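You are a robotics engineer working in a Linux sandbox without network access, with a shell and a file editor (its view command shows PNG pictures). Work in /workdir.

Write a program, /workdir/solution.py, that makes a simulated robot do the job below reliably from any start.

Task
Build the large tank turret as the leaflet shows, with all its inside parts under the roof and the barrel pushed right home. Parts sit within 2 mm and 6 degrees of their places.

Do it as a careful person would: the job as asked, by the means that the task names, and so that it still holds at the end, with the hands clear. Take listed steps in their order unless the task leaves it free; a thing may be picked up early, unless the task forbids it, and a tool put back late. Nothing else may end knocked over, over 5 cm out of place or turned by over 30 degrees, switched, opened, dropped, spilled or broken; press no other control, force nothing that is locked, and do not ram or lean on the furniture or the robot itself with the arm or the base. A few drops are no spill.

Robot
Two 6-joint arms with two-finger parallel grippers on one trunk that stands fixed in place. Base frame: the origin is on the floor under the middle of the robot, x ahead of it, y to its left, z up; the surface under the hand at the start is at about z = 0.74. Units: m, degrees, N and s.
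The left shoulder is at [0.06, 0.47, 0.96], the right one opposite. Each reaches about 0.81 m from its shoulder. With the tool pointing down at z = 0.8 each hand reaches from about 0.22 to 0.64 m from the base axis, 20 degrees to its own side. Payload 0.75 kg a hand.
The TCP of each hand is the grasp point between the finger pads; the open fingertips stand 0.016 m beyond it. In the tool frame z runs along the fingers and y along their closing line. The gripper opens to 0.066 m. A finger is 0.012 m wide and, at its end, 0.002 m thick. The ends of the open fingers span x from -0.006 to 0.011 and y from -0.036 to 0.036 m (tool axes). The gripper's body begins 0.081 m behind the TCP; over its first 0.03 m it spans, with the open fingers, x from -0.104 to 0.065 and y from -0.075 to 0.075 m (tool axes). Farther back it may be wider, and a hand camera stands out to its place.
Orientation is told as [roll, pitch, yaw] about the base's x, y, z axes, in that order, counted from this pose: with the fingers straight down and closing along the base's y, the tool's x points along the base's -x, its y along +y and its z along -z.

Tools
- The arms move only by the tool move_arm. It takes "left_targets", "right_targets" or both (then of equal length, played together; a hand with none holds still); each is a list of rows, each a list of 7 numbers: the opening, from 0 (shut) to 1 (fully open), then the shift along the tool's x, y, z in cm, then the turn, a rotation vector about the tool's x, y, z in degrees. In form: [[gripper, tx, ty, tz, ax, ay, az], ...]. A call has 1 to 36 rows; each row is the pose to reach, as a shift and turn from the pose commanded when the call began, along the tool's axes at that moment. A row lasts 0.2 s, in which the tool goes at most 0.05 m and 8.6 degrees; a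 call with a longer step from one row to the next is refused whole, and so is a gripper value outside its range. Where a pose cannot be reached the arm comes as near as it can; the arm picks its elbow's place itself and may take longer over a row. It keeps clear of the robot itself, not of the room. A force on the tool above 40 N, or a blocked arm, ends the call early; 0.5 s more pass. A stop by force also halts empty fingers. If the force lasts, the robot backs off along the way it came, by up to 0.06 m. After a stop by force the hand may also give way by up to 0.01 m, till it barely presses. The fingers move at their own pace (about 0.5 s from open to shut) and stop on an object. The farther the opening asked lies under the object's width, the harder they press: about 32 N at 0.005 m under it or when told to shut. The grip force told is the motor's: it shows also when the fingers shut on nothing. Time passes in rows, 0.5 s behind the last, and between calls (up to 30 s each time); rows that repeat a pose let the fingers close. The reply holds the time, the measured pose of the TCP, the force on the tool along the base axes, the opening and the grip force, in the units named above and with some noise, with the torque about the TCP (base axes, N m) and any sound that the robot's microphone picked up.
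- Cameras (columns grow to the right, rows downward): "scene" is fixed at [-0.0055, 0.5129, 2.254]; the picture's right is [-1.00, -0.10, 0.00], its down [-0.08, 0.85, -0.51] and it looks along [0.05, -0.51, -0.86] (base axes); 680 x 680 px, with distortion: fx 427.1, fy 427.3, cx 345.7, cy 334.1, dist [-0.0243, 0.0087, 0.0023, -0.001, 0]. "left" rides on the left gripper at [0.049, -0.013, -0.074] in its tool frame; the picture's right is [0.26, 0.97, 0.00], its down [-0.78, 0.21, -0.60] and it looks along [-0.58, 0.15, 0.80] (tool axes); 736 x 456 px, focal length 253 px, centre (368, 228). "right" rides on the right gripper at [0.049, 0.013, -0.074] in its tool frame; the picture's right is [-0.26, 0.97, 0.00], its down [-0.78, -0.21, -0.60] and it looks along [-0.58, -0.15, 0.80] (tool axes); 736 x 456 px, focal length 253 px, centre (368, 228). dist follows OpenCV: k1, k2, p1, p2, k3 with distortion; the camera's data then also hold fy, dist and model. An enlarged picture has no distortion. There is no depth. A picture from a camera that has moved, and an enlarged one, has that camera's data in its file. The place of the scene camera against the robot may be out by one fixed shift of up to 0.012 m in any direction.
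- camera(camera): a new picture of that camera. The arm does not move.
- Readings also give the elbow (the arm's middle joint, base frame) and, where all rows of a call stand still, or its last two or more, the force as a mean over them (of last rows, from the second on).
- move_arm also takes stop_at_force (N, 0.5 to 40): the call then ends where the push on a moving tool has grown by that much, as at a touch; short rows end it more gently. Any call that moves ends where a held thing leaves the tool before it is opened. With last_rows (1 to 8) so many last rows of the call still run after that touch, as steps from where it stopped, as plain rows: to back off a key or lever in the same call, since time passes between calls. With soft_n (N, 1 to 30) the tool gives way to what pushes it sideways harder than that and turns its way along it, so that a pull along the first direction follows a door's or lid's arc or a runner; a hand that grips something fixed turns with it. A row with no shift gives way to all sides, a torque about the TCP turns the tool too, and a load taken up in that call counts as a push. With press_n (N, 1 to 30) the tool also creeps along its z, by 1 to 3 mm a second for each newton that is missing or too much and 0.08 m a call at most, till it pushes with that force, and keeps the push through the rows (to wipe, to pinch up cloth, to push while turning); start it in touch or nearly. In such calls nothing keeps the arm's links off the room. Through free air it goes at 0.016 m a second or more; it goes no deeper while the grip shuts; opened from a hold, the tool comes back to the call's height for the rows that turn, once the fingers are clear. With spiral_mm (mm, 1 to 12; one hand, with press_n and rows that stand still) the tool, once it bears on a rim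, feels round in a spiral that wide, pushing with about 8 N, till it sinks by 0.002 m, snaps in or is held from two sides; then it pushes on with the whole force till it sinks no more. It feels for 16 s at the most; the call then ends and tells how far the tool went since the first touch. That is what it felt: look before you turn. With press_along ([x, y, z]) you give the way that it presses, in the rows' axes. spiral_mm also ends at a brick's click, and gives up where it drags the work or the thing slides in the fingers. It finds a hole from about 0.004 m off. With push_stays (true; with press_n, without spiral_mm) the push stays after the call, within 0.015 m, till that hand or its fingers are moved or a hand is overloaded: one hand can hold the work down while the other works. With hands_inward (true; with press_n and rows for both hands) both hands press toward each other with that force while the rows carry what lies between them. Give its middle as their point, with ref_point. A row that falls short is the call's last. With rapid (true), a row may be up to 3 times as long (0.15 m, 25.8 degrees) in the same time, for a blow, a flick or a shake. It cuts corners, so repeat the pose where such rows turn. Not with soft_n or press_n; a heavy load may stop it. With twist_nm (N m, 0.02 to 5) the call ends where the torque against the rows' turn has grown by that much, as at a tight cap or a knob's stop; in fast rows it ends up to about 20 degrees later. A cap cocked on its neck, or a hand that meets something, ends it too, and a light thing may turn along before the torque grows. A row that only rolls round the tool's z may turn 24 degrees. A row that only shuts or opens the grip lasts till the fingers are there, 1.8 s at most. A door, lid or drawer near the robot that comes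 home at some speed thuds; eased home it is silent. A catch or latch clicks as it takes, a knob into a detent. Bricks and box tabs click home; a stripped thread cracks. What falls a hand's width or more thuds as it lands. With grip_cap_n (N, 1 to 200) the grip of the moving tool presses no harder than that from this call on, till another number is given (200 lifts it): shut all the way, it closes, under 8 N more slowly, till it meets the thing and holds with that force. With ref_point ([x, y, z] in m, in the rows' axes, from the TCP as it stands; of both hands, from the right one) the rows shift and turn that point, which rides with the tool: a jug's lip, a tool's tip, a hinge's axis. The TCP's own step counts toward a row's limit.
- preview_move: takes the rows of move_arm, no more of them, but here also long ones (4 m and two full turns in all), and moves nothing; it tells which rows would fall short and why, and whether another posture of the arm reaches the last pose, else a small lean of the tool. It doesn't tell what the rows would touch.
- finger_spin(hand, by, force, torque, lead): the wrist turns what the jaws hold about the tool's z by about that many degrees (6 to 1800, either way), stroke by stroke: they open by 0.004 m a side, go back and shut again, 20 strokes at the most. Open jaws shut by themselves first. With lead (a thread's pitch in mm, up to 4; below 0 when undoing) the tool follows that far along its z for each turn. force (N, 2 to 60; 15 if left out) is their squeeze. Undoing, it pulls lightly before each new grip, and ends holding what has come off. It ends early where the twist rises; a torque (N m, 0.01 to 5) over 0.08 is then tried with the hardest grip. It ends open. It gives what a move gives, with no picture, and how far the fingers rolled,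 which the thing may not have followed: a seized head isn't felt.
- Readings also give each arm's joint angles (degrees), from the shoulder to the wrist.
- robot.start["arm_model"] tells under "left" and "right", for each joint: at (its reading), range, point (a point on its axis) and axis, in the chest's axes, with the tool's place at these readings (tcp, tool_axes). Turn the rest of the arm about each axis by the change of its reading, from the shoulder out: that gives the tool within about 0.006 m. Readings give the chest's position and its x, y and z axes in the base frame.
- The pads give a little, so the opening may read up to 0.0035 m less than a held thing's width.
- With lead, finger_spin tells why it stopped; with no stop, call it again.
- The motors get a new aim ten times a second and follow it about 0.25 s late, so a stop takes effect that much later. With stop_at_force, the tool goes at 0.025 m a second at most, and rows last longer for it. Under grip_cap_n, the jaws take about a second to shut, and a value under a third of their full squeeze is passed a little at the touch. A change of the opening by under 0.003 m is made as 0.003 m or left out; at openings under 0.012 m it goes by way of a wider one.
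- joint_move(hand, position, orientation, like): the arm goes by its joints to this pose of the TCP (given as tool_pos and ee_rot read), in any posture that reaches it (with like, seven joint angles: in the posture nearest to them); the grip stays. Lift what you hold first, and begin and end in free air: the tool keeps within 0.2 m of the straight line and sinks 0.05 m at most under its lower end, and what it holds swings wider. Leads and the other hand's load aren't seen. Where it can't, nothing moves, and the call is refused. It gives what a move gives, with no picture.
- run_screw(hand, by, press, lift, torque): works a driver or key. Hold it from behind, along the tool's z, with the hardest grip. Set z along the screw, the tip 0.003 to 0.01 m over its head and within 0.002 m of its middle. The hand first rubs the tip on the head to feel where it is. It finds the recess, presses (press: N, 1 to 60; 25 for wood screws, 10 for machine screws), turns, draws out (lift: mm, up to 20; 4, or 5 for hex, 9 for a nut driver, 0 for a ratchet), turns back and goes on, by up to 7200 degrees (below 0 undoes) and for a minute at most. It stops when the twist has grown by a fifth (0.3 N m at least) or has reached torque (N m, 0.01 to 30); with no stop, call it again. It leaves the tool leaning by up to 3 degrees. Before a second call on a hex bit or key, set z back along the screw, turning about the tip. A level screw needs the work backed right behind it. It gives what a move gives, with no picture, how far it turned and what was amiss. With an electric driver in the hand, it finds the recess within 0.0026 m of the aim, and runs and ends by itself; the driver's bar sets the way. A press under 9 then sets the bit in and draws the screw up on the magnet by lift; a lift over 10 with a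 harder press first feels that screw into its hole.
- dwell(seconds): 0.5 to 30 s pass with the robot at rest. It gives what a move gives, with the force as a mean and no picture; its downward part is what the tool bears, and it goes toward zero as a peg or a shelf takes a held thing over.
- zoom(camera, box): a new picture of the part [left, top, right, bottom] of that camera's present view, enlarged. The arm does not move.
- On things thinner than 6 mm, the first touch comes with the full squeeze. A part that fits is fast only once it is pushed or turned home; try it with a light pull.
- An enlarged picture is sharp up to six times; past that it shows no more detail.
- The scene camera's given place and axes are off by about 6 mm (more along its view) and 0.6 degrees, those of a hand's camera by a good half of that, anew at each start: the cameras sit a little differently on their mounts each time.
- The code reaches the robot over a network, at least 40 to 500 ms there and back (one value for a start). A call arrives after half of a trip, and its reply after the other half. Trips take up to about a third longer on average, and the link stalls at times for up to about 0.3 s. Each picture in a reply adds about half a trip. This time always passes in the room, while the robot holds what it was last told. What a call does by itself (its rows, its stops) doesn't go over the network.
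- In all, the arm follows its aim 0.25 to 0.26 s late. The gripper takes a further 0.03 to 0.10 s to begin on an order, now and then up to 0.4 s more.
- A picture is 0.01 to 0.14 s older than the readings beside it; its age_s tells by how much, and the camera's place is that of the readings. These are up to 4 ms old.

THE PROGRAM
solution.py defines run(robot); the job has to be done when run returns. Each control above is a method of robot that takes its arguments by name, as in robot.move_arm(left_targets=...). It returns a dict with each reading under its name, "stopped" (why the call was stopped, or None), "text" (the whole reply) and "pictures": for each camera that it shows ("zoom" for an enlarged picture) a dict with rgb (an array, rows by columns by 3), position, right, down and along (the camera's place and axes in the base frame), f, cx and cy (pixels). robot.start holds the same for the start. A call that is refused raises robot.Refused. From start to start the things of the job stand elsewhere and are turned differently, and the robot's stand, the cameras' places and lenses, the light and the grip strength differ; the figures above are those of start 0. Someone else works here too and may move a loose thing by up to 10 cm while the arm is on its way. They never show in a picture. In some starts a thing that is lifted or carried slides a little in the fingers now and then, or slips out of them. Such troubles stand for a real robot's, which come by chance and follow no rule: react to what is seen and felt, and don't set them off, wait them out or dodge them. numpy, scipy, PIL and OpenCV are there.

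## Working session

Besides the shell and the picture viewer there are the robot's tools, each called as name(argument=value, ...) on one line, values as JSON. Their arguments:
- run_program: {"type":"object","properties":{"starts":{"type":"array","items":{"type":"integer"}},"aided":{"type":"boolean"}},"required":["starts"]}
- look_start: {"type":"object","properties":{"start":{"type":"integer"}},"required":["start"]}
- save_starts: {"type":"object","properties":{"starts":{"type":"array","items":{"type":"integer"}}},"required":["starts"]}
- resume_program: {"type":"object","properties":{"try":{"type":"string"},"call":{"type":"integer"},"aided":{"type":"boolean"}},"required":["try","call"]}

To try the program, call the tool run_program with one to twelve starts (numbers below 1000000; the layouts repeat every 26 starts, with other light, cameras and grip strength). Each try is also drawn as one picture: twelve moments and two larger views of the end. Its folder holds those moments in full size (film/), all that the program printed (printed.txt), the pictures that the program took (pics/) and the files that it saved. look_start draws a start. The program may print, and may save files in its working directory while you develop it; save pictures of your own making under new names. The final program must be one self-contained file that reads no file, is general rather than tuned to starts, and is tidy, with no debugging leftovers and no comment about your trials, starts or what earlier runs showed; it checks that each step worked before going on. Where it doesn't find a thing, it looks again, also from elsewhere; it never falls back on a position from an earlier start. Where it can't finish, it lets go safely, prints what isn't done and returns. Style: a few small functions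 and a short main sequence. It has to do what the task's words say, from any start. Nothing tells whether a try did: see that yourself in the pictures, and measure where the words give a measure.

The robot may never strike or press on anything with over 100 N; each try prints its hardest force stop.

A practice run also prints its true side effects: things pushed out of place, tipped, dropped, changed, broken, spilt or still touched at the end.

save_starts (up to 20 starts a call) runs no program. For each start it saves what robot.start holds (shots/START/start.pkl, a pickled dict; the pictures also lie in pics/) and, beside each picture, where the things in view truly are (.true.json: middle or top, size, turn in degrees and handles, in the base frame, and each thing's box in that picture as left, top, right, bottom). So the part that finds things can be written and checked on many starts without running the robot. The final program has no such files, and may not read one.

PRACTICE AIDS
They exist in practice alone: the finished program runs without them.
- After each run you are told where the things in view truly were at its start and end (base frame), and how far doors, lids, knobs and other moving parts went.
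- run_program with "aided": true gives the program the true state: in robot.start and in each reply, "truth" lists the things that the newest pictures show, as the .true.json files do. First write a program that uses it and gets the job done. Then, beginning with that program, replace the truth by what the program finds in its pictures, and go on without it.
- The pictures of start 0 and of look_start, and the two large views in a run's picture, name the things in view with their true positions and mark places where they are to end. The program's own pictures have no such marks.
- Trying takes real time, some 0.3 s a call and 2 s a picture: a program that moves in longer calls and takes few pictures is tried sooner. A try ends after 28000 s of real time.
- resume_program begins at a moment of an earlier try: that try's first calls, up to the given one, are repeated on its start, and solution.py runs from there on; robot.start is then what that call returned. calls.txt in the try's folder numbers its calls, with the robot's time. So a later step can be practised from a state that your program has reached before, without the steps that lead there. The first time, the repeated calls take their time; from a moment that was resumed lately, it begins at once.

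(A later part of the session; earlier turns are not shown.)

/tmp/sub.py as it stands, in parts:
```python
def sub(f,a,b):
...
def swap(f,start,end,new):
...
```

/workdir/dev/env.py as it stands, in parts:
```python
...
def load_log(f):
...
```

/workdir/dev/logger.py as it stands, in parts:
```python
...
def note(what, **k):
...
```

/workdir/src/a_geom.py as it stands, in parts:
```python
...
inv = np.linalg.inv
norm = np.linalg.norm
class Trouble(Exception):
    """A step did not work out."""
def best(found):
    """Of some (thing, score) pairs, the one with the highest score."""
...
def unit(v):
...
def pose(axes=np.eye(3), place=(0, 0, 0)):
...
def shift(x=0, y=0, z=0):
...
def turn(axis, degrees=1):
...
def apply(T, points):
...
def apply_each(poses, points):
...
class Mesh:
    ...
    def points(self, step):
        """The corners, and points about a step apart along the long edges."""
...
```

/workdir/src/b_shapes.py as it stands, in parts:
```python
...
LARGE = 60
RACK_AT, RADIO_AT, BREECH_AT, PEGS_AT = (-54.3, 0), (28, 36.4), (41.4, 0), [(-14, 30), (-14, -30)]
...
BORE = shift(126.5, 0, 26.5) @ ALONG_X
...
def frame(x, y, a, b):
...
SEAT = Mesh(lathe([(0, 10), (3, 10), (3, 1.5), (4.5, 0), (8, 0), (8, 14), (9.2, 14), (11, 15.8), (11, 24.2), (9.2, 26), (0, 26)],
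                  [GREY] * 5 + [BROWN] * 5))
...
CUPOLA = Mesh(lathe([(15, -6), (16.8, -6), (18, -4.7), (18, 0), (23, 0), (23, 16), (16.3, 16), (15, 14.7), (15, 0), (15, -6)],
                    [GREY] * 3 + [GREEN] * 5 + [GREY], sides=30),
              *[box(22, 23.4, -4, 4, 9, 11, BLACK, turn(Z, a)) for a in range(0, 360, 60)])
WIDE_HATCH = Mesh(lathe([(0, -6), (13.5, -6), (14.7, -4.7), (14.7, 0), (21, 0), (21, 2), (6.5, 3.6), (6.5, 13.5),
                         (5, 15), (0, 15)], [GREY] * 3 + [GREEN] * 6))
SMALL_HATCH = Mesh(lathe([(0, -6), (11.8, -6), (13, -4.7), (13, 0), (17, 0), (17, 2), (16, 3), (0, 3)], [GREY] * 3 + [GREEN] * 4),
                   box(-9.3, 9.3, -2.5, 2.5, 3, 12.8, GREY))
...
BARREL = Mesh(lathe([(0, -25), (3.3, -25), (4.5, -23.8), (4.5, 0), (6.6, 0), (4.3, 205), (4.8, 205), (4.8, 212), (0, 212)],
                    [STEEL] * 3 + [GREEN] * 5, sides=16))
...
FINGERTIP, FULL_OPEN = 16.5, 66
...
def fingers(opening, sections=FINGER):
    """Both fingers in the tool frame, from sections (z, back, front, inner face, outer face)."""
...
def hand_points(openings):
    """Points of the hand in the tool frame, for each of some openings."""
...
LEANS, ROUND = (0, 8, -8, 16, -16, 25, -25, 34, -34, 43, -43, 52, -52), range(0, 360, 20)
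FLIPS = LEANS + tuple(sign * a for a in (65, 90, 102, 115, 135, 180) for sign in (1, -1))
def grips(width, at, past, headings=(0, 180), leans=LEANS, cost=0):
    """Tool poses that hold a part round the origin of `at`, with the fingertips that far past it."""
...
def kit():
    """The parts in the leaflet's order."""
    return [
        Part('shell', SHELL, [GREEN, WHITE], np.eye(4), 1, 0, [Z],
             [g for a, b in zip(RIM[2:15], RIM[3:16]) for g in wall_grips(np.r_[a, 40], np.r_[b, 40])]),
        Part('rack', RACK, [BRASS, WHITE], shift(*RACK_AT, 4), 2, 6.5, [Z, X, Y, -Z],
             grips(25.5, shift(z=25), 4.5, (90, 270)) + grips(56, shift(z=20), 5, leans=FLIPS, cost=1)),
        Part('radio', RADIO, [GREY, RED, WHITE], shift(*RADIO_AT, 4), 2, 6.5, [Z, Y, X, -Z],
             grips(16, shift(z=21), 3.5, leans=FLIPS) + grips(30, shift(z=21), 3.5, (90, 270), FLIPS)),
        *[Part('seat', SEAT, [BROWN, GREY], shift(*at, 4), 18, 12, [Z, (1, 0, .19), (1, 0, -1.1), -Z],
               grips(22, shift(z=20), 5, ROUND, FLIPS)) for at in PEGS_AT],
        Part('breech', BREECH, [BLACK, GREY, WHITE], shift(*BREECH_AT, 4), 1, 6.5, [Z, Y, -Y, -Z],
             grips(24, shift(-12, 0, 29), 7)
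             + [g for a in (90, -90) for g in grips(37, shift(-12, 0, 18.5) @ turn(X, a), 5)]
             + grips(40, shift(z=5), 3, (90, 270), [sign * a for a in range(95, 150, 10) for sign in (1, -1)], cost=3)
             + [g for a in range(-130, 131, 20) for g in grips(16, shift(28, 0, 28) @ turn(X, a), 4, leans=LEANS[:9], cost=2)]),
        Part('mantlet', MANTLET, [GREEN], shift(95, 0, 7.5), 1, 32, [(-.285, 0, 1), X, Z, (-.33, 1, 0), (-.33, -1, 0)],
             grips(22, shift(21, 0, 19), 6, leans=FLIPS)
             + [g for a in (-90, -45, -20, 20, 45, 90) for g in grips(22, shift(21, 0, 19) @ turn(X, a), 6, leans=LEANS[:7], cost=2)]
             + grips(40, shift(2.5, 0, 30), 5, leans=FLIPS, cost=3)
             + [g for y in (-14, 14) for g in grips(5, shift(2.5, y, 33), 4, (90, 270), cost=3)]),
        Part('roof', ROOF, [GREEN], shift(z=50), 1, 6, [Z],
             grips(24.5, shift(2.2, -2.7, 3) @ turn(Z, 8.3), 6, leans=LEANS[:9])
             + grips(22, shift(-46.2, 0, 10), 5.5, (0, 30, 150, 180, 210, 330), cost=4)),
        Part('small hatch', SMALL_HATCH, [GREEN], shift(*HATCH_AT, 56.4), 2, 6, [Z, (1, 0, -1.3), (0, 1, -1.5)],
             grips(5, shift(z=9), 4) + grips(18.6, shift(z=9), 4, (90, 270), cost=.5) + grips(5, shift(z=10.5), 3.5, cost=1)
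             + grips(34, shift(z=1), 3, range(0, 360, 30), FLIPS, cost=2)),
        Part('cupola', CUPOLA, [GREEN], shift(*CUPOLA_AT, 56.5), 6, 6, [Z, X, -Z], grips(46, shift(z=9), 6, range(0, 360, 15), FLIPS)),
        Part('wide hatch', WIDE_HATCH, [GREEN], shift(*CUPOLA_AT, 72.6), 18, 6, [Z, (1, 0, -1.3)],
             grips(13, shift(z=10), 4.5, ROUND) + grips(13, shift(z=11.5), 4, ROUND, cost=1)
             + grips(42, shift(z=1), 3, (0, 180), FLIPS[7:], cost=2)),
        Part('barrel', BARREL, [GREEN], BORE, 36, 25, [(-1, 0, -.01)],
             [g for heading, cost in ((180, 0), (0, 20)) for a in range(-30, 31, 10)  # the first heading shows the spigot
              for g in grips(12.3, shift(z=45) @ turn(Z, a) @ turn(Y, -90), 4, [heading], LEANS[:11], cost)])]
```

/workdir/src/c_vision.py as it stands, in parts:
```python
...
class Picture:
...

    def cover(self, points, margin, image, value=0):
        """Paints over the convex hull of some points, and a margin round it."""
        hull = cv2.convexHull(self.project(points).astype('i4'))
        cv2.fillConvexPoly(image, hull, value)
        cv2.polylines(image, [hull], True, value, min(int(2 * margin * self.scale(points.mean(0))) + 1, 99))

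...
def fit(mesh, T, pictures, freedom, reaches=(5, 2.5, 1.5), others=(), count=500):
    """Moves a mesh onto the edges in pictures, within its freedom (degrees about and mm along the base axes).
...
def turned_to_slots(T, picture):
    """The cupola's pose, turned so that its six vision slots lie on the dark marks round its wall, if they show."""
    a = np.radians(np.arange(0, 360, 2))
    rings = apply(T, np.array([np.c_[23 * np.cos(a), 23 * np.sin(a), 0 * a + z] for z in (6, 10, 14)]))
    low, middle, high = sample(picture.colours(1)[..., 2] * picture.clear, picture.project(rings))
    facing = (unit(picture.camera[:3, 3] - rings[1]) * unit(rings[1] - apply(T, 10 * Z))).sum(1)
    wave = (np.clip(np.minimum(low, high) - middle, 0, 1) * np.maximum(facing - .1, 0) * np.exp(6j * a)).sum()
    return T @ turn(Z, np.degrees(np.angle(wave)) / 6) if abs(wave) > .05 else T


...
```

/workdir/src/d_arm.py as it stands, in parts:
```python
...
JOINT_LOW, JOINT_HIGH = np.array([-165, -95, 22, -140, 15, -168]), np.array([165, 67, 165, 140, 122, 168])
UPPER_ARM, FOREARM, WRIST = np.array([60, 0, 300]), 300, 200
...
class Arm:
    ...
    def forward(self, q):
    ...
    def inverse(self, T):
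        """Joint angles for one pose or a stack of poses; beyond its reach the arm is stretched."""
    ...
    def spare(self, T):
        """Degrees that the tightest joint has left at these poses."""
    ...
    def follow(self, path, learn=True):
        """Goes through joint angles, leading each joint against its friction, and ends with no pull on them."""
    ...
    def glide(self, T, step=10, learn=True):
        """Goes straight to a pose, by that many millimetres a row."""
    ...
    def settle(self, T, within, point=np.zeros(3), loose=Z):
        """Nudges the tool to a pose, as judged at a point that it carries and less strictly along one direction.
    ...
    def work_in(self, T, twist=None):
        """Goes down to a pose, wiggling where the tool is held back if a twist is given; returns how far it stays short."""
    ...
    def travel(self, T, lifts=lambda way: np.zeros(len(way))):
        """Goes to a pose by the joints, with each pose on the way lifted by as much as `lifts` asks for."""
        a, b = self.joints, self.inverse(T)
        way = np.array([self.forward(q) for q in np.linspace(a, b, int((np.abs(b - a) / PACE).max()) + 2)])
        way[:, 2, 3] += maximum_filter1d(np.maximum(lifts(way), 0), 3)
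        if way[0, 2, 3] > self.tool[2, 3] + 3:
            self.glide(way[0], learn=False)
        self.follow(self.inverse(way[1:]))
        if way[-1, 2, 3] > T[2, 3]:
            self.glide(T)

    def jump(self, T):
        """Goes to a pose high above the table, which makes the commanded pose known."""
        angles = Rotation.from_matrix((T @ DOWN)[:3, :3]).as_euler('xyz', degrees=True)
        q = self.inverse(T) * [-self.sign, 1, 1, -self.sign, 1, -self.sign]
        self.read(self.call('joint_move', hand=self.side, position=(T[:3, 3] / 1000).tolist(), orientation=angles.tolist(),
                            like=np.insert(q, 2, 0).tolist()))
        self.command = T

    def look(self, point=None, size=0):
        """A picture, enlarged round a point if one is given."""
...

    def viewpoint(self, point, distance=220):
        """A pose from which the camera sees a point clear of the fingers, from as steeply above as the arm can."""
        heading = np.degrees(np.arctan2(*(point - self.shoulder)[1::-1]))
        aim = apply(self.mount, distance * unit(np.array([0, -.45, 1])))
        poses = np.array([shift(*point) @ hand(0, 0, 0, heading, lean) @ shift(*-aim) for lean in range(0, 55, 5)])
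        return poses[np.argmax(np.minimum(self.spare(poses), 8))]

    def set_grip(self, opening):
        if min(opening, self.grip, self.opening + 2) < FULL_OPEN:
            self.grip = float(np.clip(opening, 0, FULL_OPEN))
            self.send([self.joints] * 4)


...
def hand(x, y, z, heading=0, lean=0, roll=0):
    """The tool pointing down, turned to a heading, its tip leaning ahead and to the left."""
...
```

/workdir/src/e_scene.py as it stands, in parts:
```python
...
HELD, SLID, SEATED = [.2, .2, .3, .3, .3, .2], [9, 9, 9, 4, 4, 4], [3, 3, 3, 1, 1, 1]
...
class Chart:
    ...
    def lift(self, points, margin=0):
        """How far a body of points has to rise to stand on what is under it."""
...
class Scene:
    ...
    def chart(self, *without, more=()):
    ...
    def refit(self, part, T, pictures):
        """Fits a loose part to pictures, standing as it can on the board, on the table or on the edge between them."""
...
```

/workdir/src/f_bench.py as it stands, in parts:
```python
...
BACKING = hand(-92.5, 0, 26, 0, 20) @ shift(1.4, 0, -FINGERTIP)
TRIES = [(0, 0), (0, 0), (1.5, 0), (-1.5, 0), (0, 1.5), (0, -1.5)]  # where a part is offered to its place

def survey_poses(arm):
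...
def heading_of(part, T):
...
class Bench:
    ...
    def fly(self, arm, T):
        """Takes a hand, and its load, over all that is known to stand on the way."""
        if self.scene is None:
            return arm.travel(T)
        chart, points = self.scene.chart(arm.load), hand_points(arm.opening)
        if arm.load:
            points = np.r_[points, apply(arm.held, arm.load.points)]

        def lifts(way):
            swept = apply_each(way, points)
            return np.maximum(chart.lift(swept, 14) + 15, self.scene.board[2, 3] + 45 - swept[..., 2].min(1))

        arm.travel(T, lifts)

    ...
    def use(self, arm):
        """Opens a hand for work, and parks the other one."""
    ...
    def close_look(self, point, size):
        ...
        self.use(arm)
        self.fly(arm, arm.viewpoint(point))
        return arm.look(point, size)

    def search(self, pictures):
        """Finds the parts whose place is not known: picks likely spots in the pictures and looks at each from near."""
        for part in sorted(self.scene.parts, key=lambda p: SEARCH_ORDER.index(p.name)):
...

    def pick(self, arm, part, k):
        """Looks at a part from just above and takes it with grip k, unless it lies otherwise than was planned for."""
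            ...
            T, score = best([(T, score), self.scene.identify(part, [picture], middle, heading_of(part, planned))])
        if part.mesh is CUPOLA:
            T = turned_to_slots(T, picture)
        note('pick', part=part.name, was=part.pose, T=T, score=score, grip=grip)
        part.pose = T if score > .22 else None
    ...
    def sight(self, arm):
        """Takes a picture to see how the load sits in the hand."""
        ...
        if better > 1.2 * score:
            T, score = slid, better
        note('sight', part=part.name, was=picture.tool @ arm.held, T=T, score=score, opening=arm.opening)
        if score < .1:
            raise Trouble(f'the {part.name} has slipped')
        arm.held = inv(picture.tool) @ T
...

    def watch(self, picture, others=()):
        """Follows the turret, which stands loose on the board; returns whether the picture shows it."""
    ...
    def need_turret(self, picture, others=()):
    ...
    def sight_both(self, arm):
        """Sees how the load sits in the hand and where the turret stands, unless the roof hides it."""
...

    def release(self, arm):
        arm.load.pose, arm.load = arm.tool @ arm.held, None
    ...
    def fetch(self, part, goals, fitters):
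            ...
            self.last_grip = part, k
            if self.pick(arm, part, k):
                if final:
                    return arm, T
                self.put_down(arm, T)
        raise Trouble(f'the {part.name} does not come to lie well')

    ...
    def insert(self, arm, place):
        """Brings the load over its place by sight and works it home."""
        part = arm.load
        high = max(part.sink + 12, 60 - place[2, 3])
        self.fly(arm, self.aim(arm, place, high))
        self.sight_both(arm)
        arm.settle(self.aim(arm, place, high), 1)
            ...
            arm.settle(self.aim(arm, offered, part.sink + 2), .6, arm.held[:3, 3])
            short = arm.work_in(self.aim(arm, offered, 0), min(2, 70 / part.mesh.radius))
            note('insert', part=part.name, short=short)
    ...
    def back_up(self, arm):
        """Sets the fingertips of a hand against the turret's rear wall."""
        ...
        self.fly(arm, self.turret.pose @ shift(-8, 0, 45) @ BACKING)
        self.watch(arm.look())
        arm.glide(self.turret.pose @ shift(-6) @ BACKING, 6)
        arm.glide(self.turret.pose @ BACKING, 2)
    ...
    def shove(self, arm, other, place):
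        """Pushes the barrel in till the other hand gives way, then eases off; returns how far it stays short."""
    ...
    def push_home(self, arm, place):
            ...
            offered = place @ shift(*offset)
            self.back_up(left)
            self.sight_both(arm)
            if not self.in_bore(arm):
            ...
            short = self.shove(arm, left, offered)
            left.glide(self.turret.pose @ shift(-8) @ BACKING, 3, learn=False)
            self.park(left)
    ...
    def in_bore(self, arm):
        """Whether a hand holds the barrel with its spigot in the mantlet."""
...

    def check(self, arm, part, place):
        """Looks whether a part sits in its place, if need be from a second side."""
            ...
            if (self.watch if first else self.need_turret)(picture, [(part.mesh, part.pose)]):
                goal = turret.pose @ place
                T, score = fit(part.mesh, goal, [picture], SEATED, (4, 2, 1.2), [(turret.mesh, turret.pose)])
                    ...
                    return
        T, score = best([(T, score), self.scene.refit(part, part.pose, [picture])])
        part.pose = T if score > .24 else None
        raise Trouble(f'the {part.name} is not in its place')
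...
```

```bash
cd /workdir; cat /tmp/sub.py; cat dev/mk.sh; cp -r src /tmp/src_033; python3 - <<'E'
import sys; sys.path.insert(0,'/tmp')
from sub import *
# shapes
sub('src/b_shapes.py',"grips(56, shift(z=20), 5, leans=FLIPS, cost=1)","grips(56, shift(z=20), 5, leans=FLIPS, cost=2)")
sub('src/b_shapes.py',"grips(22, shift(z=20), 5, ROUND, FLIPS)) for at in PEGS_AT]",
"grips(22, shift(z=20), 5, ROUND, FLIPS)\n               + grips(26, shift(z=13) @ turn(X, 90), 4, [0], range(0, 360, 20), cost=6)) for at in PEGS_AT]")
sub('src/b_shapes.py',"[Z, X, -Z], grips(46, shift(z=9), 6, range(0, 360, 15), FLIPS)),",
"[Z, X, -Z],\n             [g for lean in FLIPS  # leaning ahead shows the slots\n              for g in grips(46, shift(z=9), 6, range(0, 360, 15), [lean], cost=2 * (lean < 0))]),")
# vision
sub('src/c_vision.py',"if abs(wave) > .05 else T","if abs(wave) > .08 else T")
sub('src/c_vision.py','''    def cover(self,''','''    def relative_to(self, T):
        """This picture with its camera placed in the frame of a pose."""
        picture = copy.copy(self)
        picture.camera, picture.view = inv(T) @ self.camera, self.view @ T
        return picture

    def cover(self,''')
# arm
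swap('src/d_arm.py','''        way[:, 2, 3] += maximum''','''    def jump(''','''        lifts = maximum_filter1d(np.maximum(lifts(way), 0), 3)
        way[:, 2, 3] += lifts
        path = np.clip(self.inverse(way), JOINT_LOW + self.offsets, JOINT_HIGH + self.offsets)
        if lifts[0] > 3:
            self.glide(self.forward(path[0]), learn=False)
        self.follow(path[1:])
        if lifts[-1] > 0:
            self.glide(T)

''')
swap('src/d_arm.py','''    def viewpoint(''','''    def set_grip(''','''    def viewpoint(self, point, distance=220, headings=(), lean=0):
        """A pose from which the camera sees a point clear of the fingers, as near to the first heading and the lean as may be."""
        headings = [*headings, np.degrees(np.arctan2(*(point - self.shoulder)[1::-1]))]
        aim = apply(self.mount, distance * unit(np.array([0, -.45, 1])))
        poses = np.array([shift(*point) @ hand(0, 0, 0, a, b) @ shift(*-aim) for a in headings for b in range(lean, 55, 5)])
        return poses[np.argmax(np.minimum(self.spare(poses), 8))]

''')
f='src/f_bench.py'
sub(f,'''TRIES = [''','''SIDE_VIEW, REAR_VIEW = (70, 45), (-10, 30)  # headings against the turret's, and leans, of slanting views
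TRIES = [''')
swap(f,'''        chart, points = self.scene.chart(arm.load), hand_points''','''        arm.travel(T, lifts)''','''        chart, points = self.scene.chart(arm.load), hand_points(arm.opening)
        load = apply(arm.held, arm.load.points) if arm.load else points[:0]
        droop = np.r_[0 * points, np.outer(norm(load, axis=1), -.3 * Z)]  # a load may hang down from the fingers

        def lifts(way):
            swept = apply_each(way, np.r_[points, load]) + droop
            return np.maximum(chart.lift(swept, 14) + 15, self.scene.board[2, 3] + 45 - swept[..., 2].min(1))

''')
sub(f,'''    def search(self, pictures):''','''    def slanting_look(self, point, heading, lean):
        """A picture from the left hand of a point in the turret's frame."""
        left, point = self.arms[0], apply(self.turret.pose, point)
        headings = heading_of(self.turret, self.turret.pose) + heading + np.array([0, -15, 15, -30])
        left.set_grip(FULL_OPEN)
        self.fly(left, left.viewpoint(point, 300, headings, lean))
        return left.look(point, 110)

    def search(self, pictures):''')
sub(f,'''        if part.mesh is CUPOLA:
            T = turned_to_slots(T, picture)
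        note('pick\'''','''        note('pick\'''')
sub(f,'''            T, score = slid, better
''','''            T, score = slid, better
        if part.mesh is CUPOLA:
            T = turned_to_slots(T, picture)
''')
sub(f,'''            if self.pick(arm, part, k):
                if final:''','''            if self.pick(arm, part, k):
                if not self.in_bore(arm):
                    arm.glide(shift(z=20) @ arm.tool, learn=False)
                    self.sight(arm)
                if final:''')
sub(f,'''    def release(self, arm):''','''    def sight_barrel(self, arm):
        """Sees with the other hand, from two sides, how the barrel stands to the turret."""
        turret, hand_mesh, pictures = self.turret, fingers(arm.opening), []
        for view in (SIDE_VIEW, REAR_VIEW):
            picture = self.slanting_look(.8 * BORE[:3, 3], *view)
            self.need_turret(picture, [(BARREL, arm.tool @ arm.held), (hand_mesh, arm.tool)])
            pictures.append(picture.relative_to(turret.pose))
        tool = inv(turret.pose) @ arm.tool
        others = [(turret.mesh, np.eye(4)), (hand_mesh, tool)]
        T, score = best(fit(BARREL, tool @ turn(Y, a) @ arm.held, pictures, SLID, (7, 4, 2, 1.2), others) for a in (0, -8, 8))
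        note('sight', part='barrel', was=arm.tool @ arm.held, T=turret.pose @ T, score=score, opening=arm.opening)
        if score < .2:
            raise Trouble('the barrel has slipped')
        arm.held = inv(tool) @ T

    def release(self, arm):''')
sub(f,"short = arm.work_in(self.aim(arm, offered, 0), min(2, 70 / part.mesh.radius))","short = arm.work_in(self.aim(arm, offered, 0), twist)")
sub(f,"        high = max(part.sink + 12, 60 - place[2, 3])\n","        high = max(part.sink + 12, 60 - place[2, 3])\n        twist = 4 if part.mesh in (SEAT, CUPOLA, SMALL_HATCH, WIDE_HATCH) else min(2, 70 / part.mesh.radius)\n")
sub(f,'''        self.watch(arm.look())
        arm.glide(self.turret.pose @ shift(-6)''','''        arm.glide(self.turret.pose @ shift(-6)''')
swap(f,'''            self.back_up(left)
            self.sight_both(arm)''','''            left.glide(self.turret.pose @ shift(-8)''','''            self.sight_barrel(arm)
            if not self.in_bore(arm):
                arm.glide(self.aim(arm, offered, sink + 6), 3)
                self.sight_barrel(arm)
                arm.settle(self.aim(arm, offered, sink + 3), .7, apply(arm.held, -sink * Z), self.turret.pose[:3, 0])
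            self.back_up(left)
            short = self.shove(arm, left, offered)
''')
swap(f,'''    def check(self''','''                goal = turret.pose @ place''','''    def views_of(self, arm, part, place):
        """Pictures of a part in its place, one after the other; the large parts are seen better from a slant."""
        if part.mesh.radius > LARGE:
            self.use(self.arms[0])
            for view in (SIDE_VIEW, REAR_VIEW):
                yield self.slanting_look(.8 * place[:3, 3], *view)
        else:
            arm.set_grip(FULL_OPEN)
            yield arm.look()
            yield self.close_look(apply(self.turret.pose, place[:3, 3] / 2), 110)

    def check(self, arm, part, place):
        """Looks whether a part sits in its place, if need be from a second side."""
        turret, T, score = self.turret, None, 0
        for picture in self.views_of(arm, part, place):
            if self.watch(picture, [(part.mesh, part.pose)]):
''')
sub(f,'''        T, score = best([(T, score), self.scene.refit(part, part.pose, [picture])])
        part.pose''','''        if T is None:
            turret.pose = None
        T, score = best([(T, score), self.scene.refit(part, part.pose, [picture])])
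        part.pose''')
E
sed -n '/def travel/,/def jump/p' src/d_arm.py; sed -n '/def views_of/,/def build_in/p' src/f_bench.py
```

```text
def sub(f,a,b):
    f='/workdir/'+f; s=open(f).read(); assert s.count(a)==1,(f,s.count(a),a); open(f,'w').write(s.replace(a,b))
def swap(f,start,end,new):
    "replaces from the line holding start up to (not including) the one holding end"
    f='/workdir/'+f; s=open(f).read(); i=s.index(start); j=s.index(end,i+1) if end else len(s); open(f,'w').write(s[:i]+new+s[j:])
#!/bin/bash
# usage: mk.sh file... : concatenates into solution.py
cd /workdir; cat "$@" > solution.py; python3 -c "import ast;ast.parse(open('solution.py').read())" && wc -l solution.py
    def travel(self, T, lifts=lambda way: np.zeros(len(way))):
        """Goes to a pose by the joints, with each pose on the way lifted by as much as `lifts` asks for."""
        a, b = self.joints, self.inverse(T)
        way = np.array([self.forward(q) for q in np.linspace(a, b, int((np.abs(b - a) / PACE).max()) + 2)])
        lifts = maximum_filter1d(np.maximum(lifts(way), 0), 3)
        way[:, 2, 3] += lifts
        path = np.clip(self.inverse(way), JOINT_LOW + self.offsets, JOINT_HIGH + self.offsets)
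        if lifts[0] > 3:
            self.glide(self.forward(path[0]), learn=False)
        self.follow(path[1:])
        if lifts[-1] > 0:
            self.glide(T)

    def jump(self, T):
    def views_of(self, arm, part, place):
        """Pictures of a part in its place, one after the other; the large parts are seen better from a slant."""
        if part.mesh.radius > LARGE:
            self.use(self.arms[0])
            for view in (SIDE_VIEW, REAR_VIEW):
                yield self.slanting_look(.8 * place[:3, 3], *view)
        else:
            arm.set_grip(FULL_OPEN)
            yield arm.look()
            yield self.close_look(apply(self.turret.pose, place[:3, 3] / 2), 110)

    def check(self, arm, part, place):
        """Looks whether a part sits in its place, if need be from a second side."""
        turret, T, score = self.turret, None, 0
        for picture in self.views_of(arm, part, place):
            if self.watch(picture, [(part.mesh, part.pose)]):
                goal = turret.pose @ place
                T, score = fit(part.mesh, goal, [picture], SEATED, (4, 2, 1.2), [(turret.mesh, turret.pose)])
                drift = picture.drift(part.mesh, goal, T, 30 if part.mesh is BARREL else np.inf)
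                note('check', part=part.name, was=goal, T=T, score=score, drift=drift)
                if score > .18 and drift < 2.2 and (part.turns > 2 or abs(rotation_vector(inv(goal) @ T)[2]) < 5):
                    return
        if T is None:
            turret.pose = None
        T, score = best([(T, score), self.scene.refit(part, part.pose, [picture])])
        part.pose = T if score > .24 else None
        raise Trouble(f'the {part.name} is not in its place')

    def build_in(self, part):
```

```bash
cd /workdir/dev; cat > t_views.py <<'E'
from env import *
from scipy.spatial import cKDTree
K={p.name:p for p in kit()}
def links(arm,T):
    q=arm.inverse(T); e=apply(shift(*arm.shoulder)@turn(Z,q[0])@turn(Y,q[1]),UPPER_ARM); w=apply(T,-200*Z)
    return np.r_[np.linspace(arm.shoulder,e,10),np.linspace(e,w,10),np.linspace(w,apply(T,-90*Z),5)]
for f in sys.argv[1:]:
    arms,pics,notes,B=load_log(f); left,right=arms; on=False; R=None
    for w,k,i in notes:
        if w=='part': on=k['part']=='barrel'
        if w=='watch' and R is None: S=k['T']
        if on and w=='sight' and R is None: R=pics[i].tool
    out=f"{f[-11:]} site {S[:2,3].round()} {heading_of(K['shell'],S):.0f}"
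    for point in (.8*BORE[:3,3],40*Z):
      for h,lean in (SIDE_VIEW,REAR_VIEW):
        hs=heading_of(K['shell'],S)+h+np.array([0,-15,15,-30]); T=left.viewpoint(apply(S,point),300,hs,lean)
        got=np.degrees(np.arctan2(T[1,2],T[0,2]))-hs[0]
        out+=f" | {got:.0f} sp{left.spare(T):.0f}"
        if R is not None and point[0]:
            out+=f" hands {cKDTree(apply(R,hand_points(12))).query(apply(T,hand_points(66)))[0].min():.0f} links {cKDTree(links(right,R)).query(links(left,T))[0].min():.0f} z{apply(T,hand_points(66))[:,2].min():.0f}"
    print(out)
E
python3 t_views.py ../runs/033_start{12,0,1,4,7,8,10,25,3,9,11,22} ../runs/031_start{13,21,2,6,19}; cat t_plan.py | head -30
```

```text
033_start12 site [448. 207.] -118 | -15 sp10 hands 101 links 333 z897 | -0 sp35 hands 139 links 330 z933 | 0 sp9 | -0 sp25
/033_start0 site [460. 199.] -112 | -15 sp12 hands 110 links 341 z874 | -0 sp32 hands 136 links 335 z932 | -15 sp25 | -0 sp22
/033_start1 site [378. 214.] -98 | 0 sp19 hands 75 links 299 z897 | 0 sp53 hands 141 links 339 z935 | 15 sp16 | 0 sp44
/033_start4 site [343. 158.] -81 | 0 sp41 hands 59 links 273 z894 | 0 sp37 hands 118 links 305 z930 | 0 sp28 | 0 sp44
/033_start7 site [405. 205.] -108 | 15 sp25 hands 78 links 290 z902 | -0 sp44 hands 147 links 338 z939 | -15 sp12 | -0 sp34
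/033_start8 site [393. 200.] -110 | 15 sp24 hands 79 links 276 z897 | 0 sp45 hands 127 links 306 z935 | -15 sp12 | 0 sp35
033_start10 site [337. 203.] -99 | -0 sp20 hands 83 links 300 z897 | 0 sp50 hands 128 links 307 z934 | 15 sp18 | 0 sp47
033_start25 site [374. 215.] -100 | -0 sp17 hands 68 links 280 z898 | 0 sp52 hands 125 links 313 z935 | 15 sp14 | 0 sp45
/033_start3 site [392. 201.] -109 | 0 sp9 | 0 sp45 | -15 sp10 | 0 sp35
/033_start9 site [393. 205.] -109 | 15 sp24 | 0 sp47 | -15 sp11 | 0 sp38
033_start11 site [430. 206.] -111 | 15 sp19 | 0 sp42 | -15 sp18 | 0 sp32
033_start22 site [390. 154.] -112 | 0 sp11 | 0 sp44 | -15 sp12 | 0 sp37
031_start13 site [331. 199.] -80 | -0 sp40 hands 58 links 272 z899 | -0 sp37 hands 117 links 306 z934 | -0 sp22 | -0 sp40
031_start21 site [398. 210.] -109 | 15 sp22 hands 79 links 289 z893 | 0 sp45 hands 143 links 334 z930 | -15 sp10 | 0 sp35
/031_start2 site [386. 197.] -109 | 0 sp9 hands 82 links 300 z892 | 0 sp47 hands 124 links 305 z928 | -15 sp9 | 0 sp38
/031_start6 site [445. 199.] -121 | -15 sp16 hands 105 links 336 z898 | 0 sp31 hands 137 links 329 z934 | 0 sp15 | 0 sp19
031_start19 site [451. 225.] -119 | -15 sp18 hands 107 links 338 z898 | 0 sp31 hands 146 links 337 z935 | 0 sp16 | 0 sp19
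from env import *
def lean(T): return np.degrees(np.arccos(min(1,-T[2,2])))
def do(S,arms,p,goals,fitters,res):
    out=''
    for _ in range(5):
        try: arm,k,T,done=plan(S,arms,p,goals,fitters,res)
        except Trouble: return out+' FAIL!!!'
        out+=f" {arm.side[0].upper()}{lean(p.pose@p.grips[k]):.0f}>{lean(T@p.grips[k]):.0f}/w{p.widths[k]:.0f}" + (f"({NOTES[-1][1]['total']:.0f})" if NOTES[-1][1]['total']>7 and not out else '')
        p.pose=T
        if done: return out
    return out+' LOOP'
for n in map(int,sys.argv[1:]):
    t0=time.time(); arms,S=truth_scene(n); site=choose_site(S,arms); res=[(SITE,site)]
    print(n,'board',S.board[:2,3].round(),'site',site[:2,3].round(),round(np.degrees(np.arctan2(site[1,0],site[0,0]))),'cost',round(NOTES[-1][1]['cost'],1),end=' | ')
    for p in in_the_way(S,arms,site): print('clear',p.name+do(S,arms,p,None,arms,res),end='; ')
    shell=S.parts[0]; print('shell'+do(S,arms,shell,site[None],arms,()),end='; '); shell.pose=site
    for p in S.parts[1:]:
        if p.pose is None: p.pose=site@p.places[0]; print(p.name,'?',end='; ')
        else: print(p.name[:5]+do(S,arms,p,site@p.places,arms[1:] if p.name=='barrel' else arms[:1],res),end='; ')
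        shell.mesh=shell.mesh.joined(p.mesh,p.places[0]); S.parts.remove(p)
    print(round(time.time()-t0),'s')
```

```bash
cd /workdir/dev; cat > t_views.py <<'E'
from env import *
from scipy.spatial import cKDTree
K={p.name:p for p in kit()}
D=[]
for f in sys.argv[1:]:
    arms,pics,notes,B=load_log(f); on=False; R=None
    for w,k,i in notes:
        if w=='part': on=k['part']=='barrel'
        if w=='watch' and R is None: S=k['T']
        if on and w=='sight' and R is None: R=pics[i].tool
    D.append((arms[0],S,R))
for view in eval(os.environ['V']):
    out=[]
    for left,S,R in D:
        def vp(h,lean): return left.viewpoint(apply(S,.8*BORE[:3,3]),300,heading_of(K['shell'],S)+h+np.array([0,-15,15,-30]),lean)
        T=vp(*view); got=np.degrees(np.arctan2(T[1,2],T[0,2]))-heading_of(K['shell'],S); q=left.inverse(T); tree=cKDTree(apply(R,hand_points(12)))
        d=min(tree.query(apply(left.forward(x),hand_points(66)))[0].min() for E in (vp(*REAR_VIEW),survey_poses(left)[0]) for x in np.linspace(q,left.inverse(E),12))
        out.append(f"{got:.0f}:{q[3]:.0f},{q[4]:.0f} d{d:.0f}")
    print(view,' | '.join(out))
E
V="[(70,45),(70,35),(60,35),(60,30),(85,35),(45,40)]" python3 t_views.py ../runs/033_start{12,0,1,4,7,10} ../runs/031_start{13,2,19}
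```

```text
(70, 45) 55:-74,28 d73 | 55:-108,25 d67 | 70:70,37 d54 | 70:56,56 d59 | 85:66,42 d37 | 70:66,44 d47 | 70:56,57 d58 | 70:79,24 d51 | 55:-71,34 d84
(70, 35) 55:-35,32 d77 | 70:9,23 d60 | 70:40,38 d58 | 70:41,55 d45 | 70:28,29 d69 | 70:42,43 d57 | 70:41,55 d45 | 70:33,29 d54 | 70:-13,24 d56
(60, 35) 60:-29,28 d68 | 60:-19,24 d75 | 60:30,29 d76 | 60:42,46 d59 | 60:3,24 d84 | 60:36,33 d71 | 60:42,47 d59 | 45:-31,27 d84 | 60:-33,31 d72
(60, 30) 60:-18,35 d65 | 60:-11,33 d71 | 60:18,36 d71 | 60:32,49 d57 | 60:2,33 d75 | 60:24,38 d62 | 60:32,49 d57 | 60:6,31 d59 | 60:-21,37 d68
(85, 35) 85:32,29 d35 | 85:36,33 d33 | 85:42,51 d33 | 85:38,69 d23 | 85:41,42 d46 | 85:42,56 d40 | 85:38,68 d23 | 85:43,42 d36 | 85:28,28 d37
(45, 40) 45:-54,40 d100 | 45:-54,34 d105 | 30:-54,33 d132 | 45:54,29 d90 | 45:-50,27 d103 | 30:-51,28 d113 | 45:53,30 d90 | 30:-55,41 d114 | 45:-53,44 d108
```

```bash
cd /workdir; python3 - <<'E'
import sys; sys.path.insert(0,'/tmp')
from sub import *
swap('src/d_arm.py','''    def viewpoint(''','''    def set_grip(''','''    def viewpoint(self, point, distance, headings, leans):
        """The first pose in easy reach, of those with these headings and leans, that shows a point clear of the fingers."""
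        aim = apply(self.mount, distance * unit(np.array([0, -.45, 1])))
        poses = np.array([shift(*point) @ hand(0, 0, 0, a, b) @ shift(*-aim) for a in headings for b in leans])
        return poses[np.argmax(np.minimum(self.spare(poses), 8))]

''')
f='src/f_bench.py'
sub(f,"SIDE_VIEW, REAR_VIEW = (70, 45), (-10, 30)  # headings against the turret's, and leans, of slanting views\n","SLANTS = (60, -10)  # headings, against the turret's, of slanting views from its side and from behind\n")
sub(f,"arm.viewpoint(point))","arm.viewpoint(point, 220, [np.degrees(np.arctan2(*(point - arm.shoulder)[1::-1]))], range(0, 55, 5)))")
sub(f,"def slanting_look(self, point, heading, lean):","def slanting_look(self, point, heading):")
sub(f,"left.viewpoint(point, 300, headings, lean))","left.viewpoint(point, 300, headings, (35, 30, 25)))")
sub(f,'''        for view in (SIDE_VIEW, REAR_VIEW):
            picture = self.slanting_look(.8 * BORE[:3, 3], *view)''','''        for heading in SLANTS:
            picture = self.slanting_look(.8 * BORE[:3, 3], heading)''')
sub(f,'''            for view in (SIDE_VIEW, REAR_VIEW):
                yield self.slanting_look(.8 * place[:3, 3], *view)''','''            for heading in SLANTS:
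                yield self.slanting_look(.8 * place[:3, 3], heading)''')
E
dev/mk.sh src/*.py dev/logger.py dev/x_build.py; cd dev; (python3 t_plan.py 3 12 22 & python3 t_plan.py 0 5 14; wait) | cut -c1-420
```

```text
1509 solution.py
0 board [535. -50.] site [435. 200.] -120 cost 9.3 | clear radio L0>0/w16; clear seat L0>0/w22; clear breech L8>8/w24; shell L35>35/w6(10) L9>9/w6; rack L16>16/w56(11); radio L16>16/w30; seat R16>16/w22(8) L8>8/w22; seat L0>0/w22; breec L8>8/w24; mantl R16>16/w22(8) L16>0/w22; roof L16>16/w24; small R16>16/w5(9) L8>8/w5; cupol R16>16/w46(8) L16>16/w46; wide  R8>8/w13(7) L8>8/w13; barre R17>16/w12; 40 s
5 board [485.  50.] site [415. 210.] -110 cost 6.3 | clear radio L0>0/w30; clear seat L8>8/w22; shell L12>12/w6; rack L0>0/w56(30) L38>52/w56 L8>8/w26; radio L16>16/w30; seat L23>36/w22(18) L14>14/w22 L45>34/w22; seat L0>0/w22; breec L0>0/w24; mantl R29>29/w5(15) L16>0/w22; roof L0>0/w24; small R8>8/w5 L8>8/w5; cupol R8>8/w46 L0>0/w46; wide  R8>8/w13 L8>8/w13; barre R17>16/w12; 38 s
14 board [485.   0.] site [385. 210.] -110 cost 3.0 | clear rack L0>0/w26; shell L12>12/w6; rack L0>0/w26; radio L16>16/w30; seat L0>0/w22; seat L34>34/w22; breec L0>0/w24; mantl R16>16/w22(8) L16>0/w22; roof L0>0/w24; small R8>8/w5 L8>8/w5; cupol R8>8/w46 L0>0/w46; wide  R8>8/w13 L8>8/w13; barre R13>8/w12; 33 s
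3 board [485.   0.] site [385. 210.] -110 cost 3.0 | clear rack L0>0/w26; shell L12>12/w6; rack L0>0/w26; radio L34>34/w30(10) L16>16/w30; seat L0>0/w22; seat L8>8/w22; breec L0>0/w24; mantl R18>18/w40(14) L16>0/w22; roof L0>0/w24; small R16>16/w19(9) L16>16/w5; cupol R16>16/w46(8) L16>16/w46; wide  R16>16/w13(7) L16>16/w13; barre R9>8/w12; 35 s
12 board [535.   0.] site [435. 200.] -120 cost 6.3 | clear seat L0>0/w22; clear seat L0>0/w22; shell L26>26/w6(8) L9>9/w6; rack L34>34/w26(12) L0>0/w26; radio L16>16/w30; seat L8>8/w22; seat L0>0/w22; breec L0>0/w24; mantl R27>27/w40(15) L16>0/w22; roof L0>0/w24; small R16>16/w5(7) L8>8/w5; cupol R16>16/w46(8) L0>0/w46; wide  R16>16/w13(8) L8>8/w13; barre R17>16/w12; 39 s
22 board [485. -50.] site [385. 150.] -110 cost 9.0 | clear rack L0>0/w26; clear seat L8>8/w22; shell L18>18/w6; rack L0>0/w26; radio L16>16/w30; seat R16>16/w22(7) L8>8/w22; seat L8>8/w22; breec L35>35/w40(36) L0>0/w37 L40>50/w16 L0>0/w24; mantl R8>8/w22(10) L16>0/w22; roof L0>0/w24; small R16>16/w5(8) L16>16/w5; cupol R16>16/w46(8) L8>8/w46; wide  R8>8/w13 L8>8/w13; barre R9>8/w12; 42 s
```

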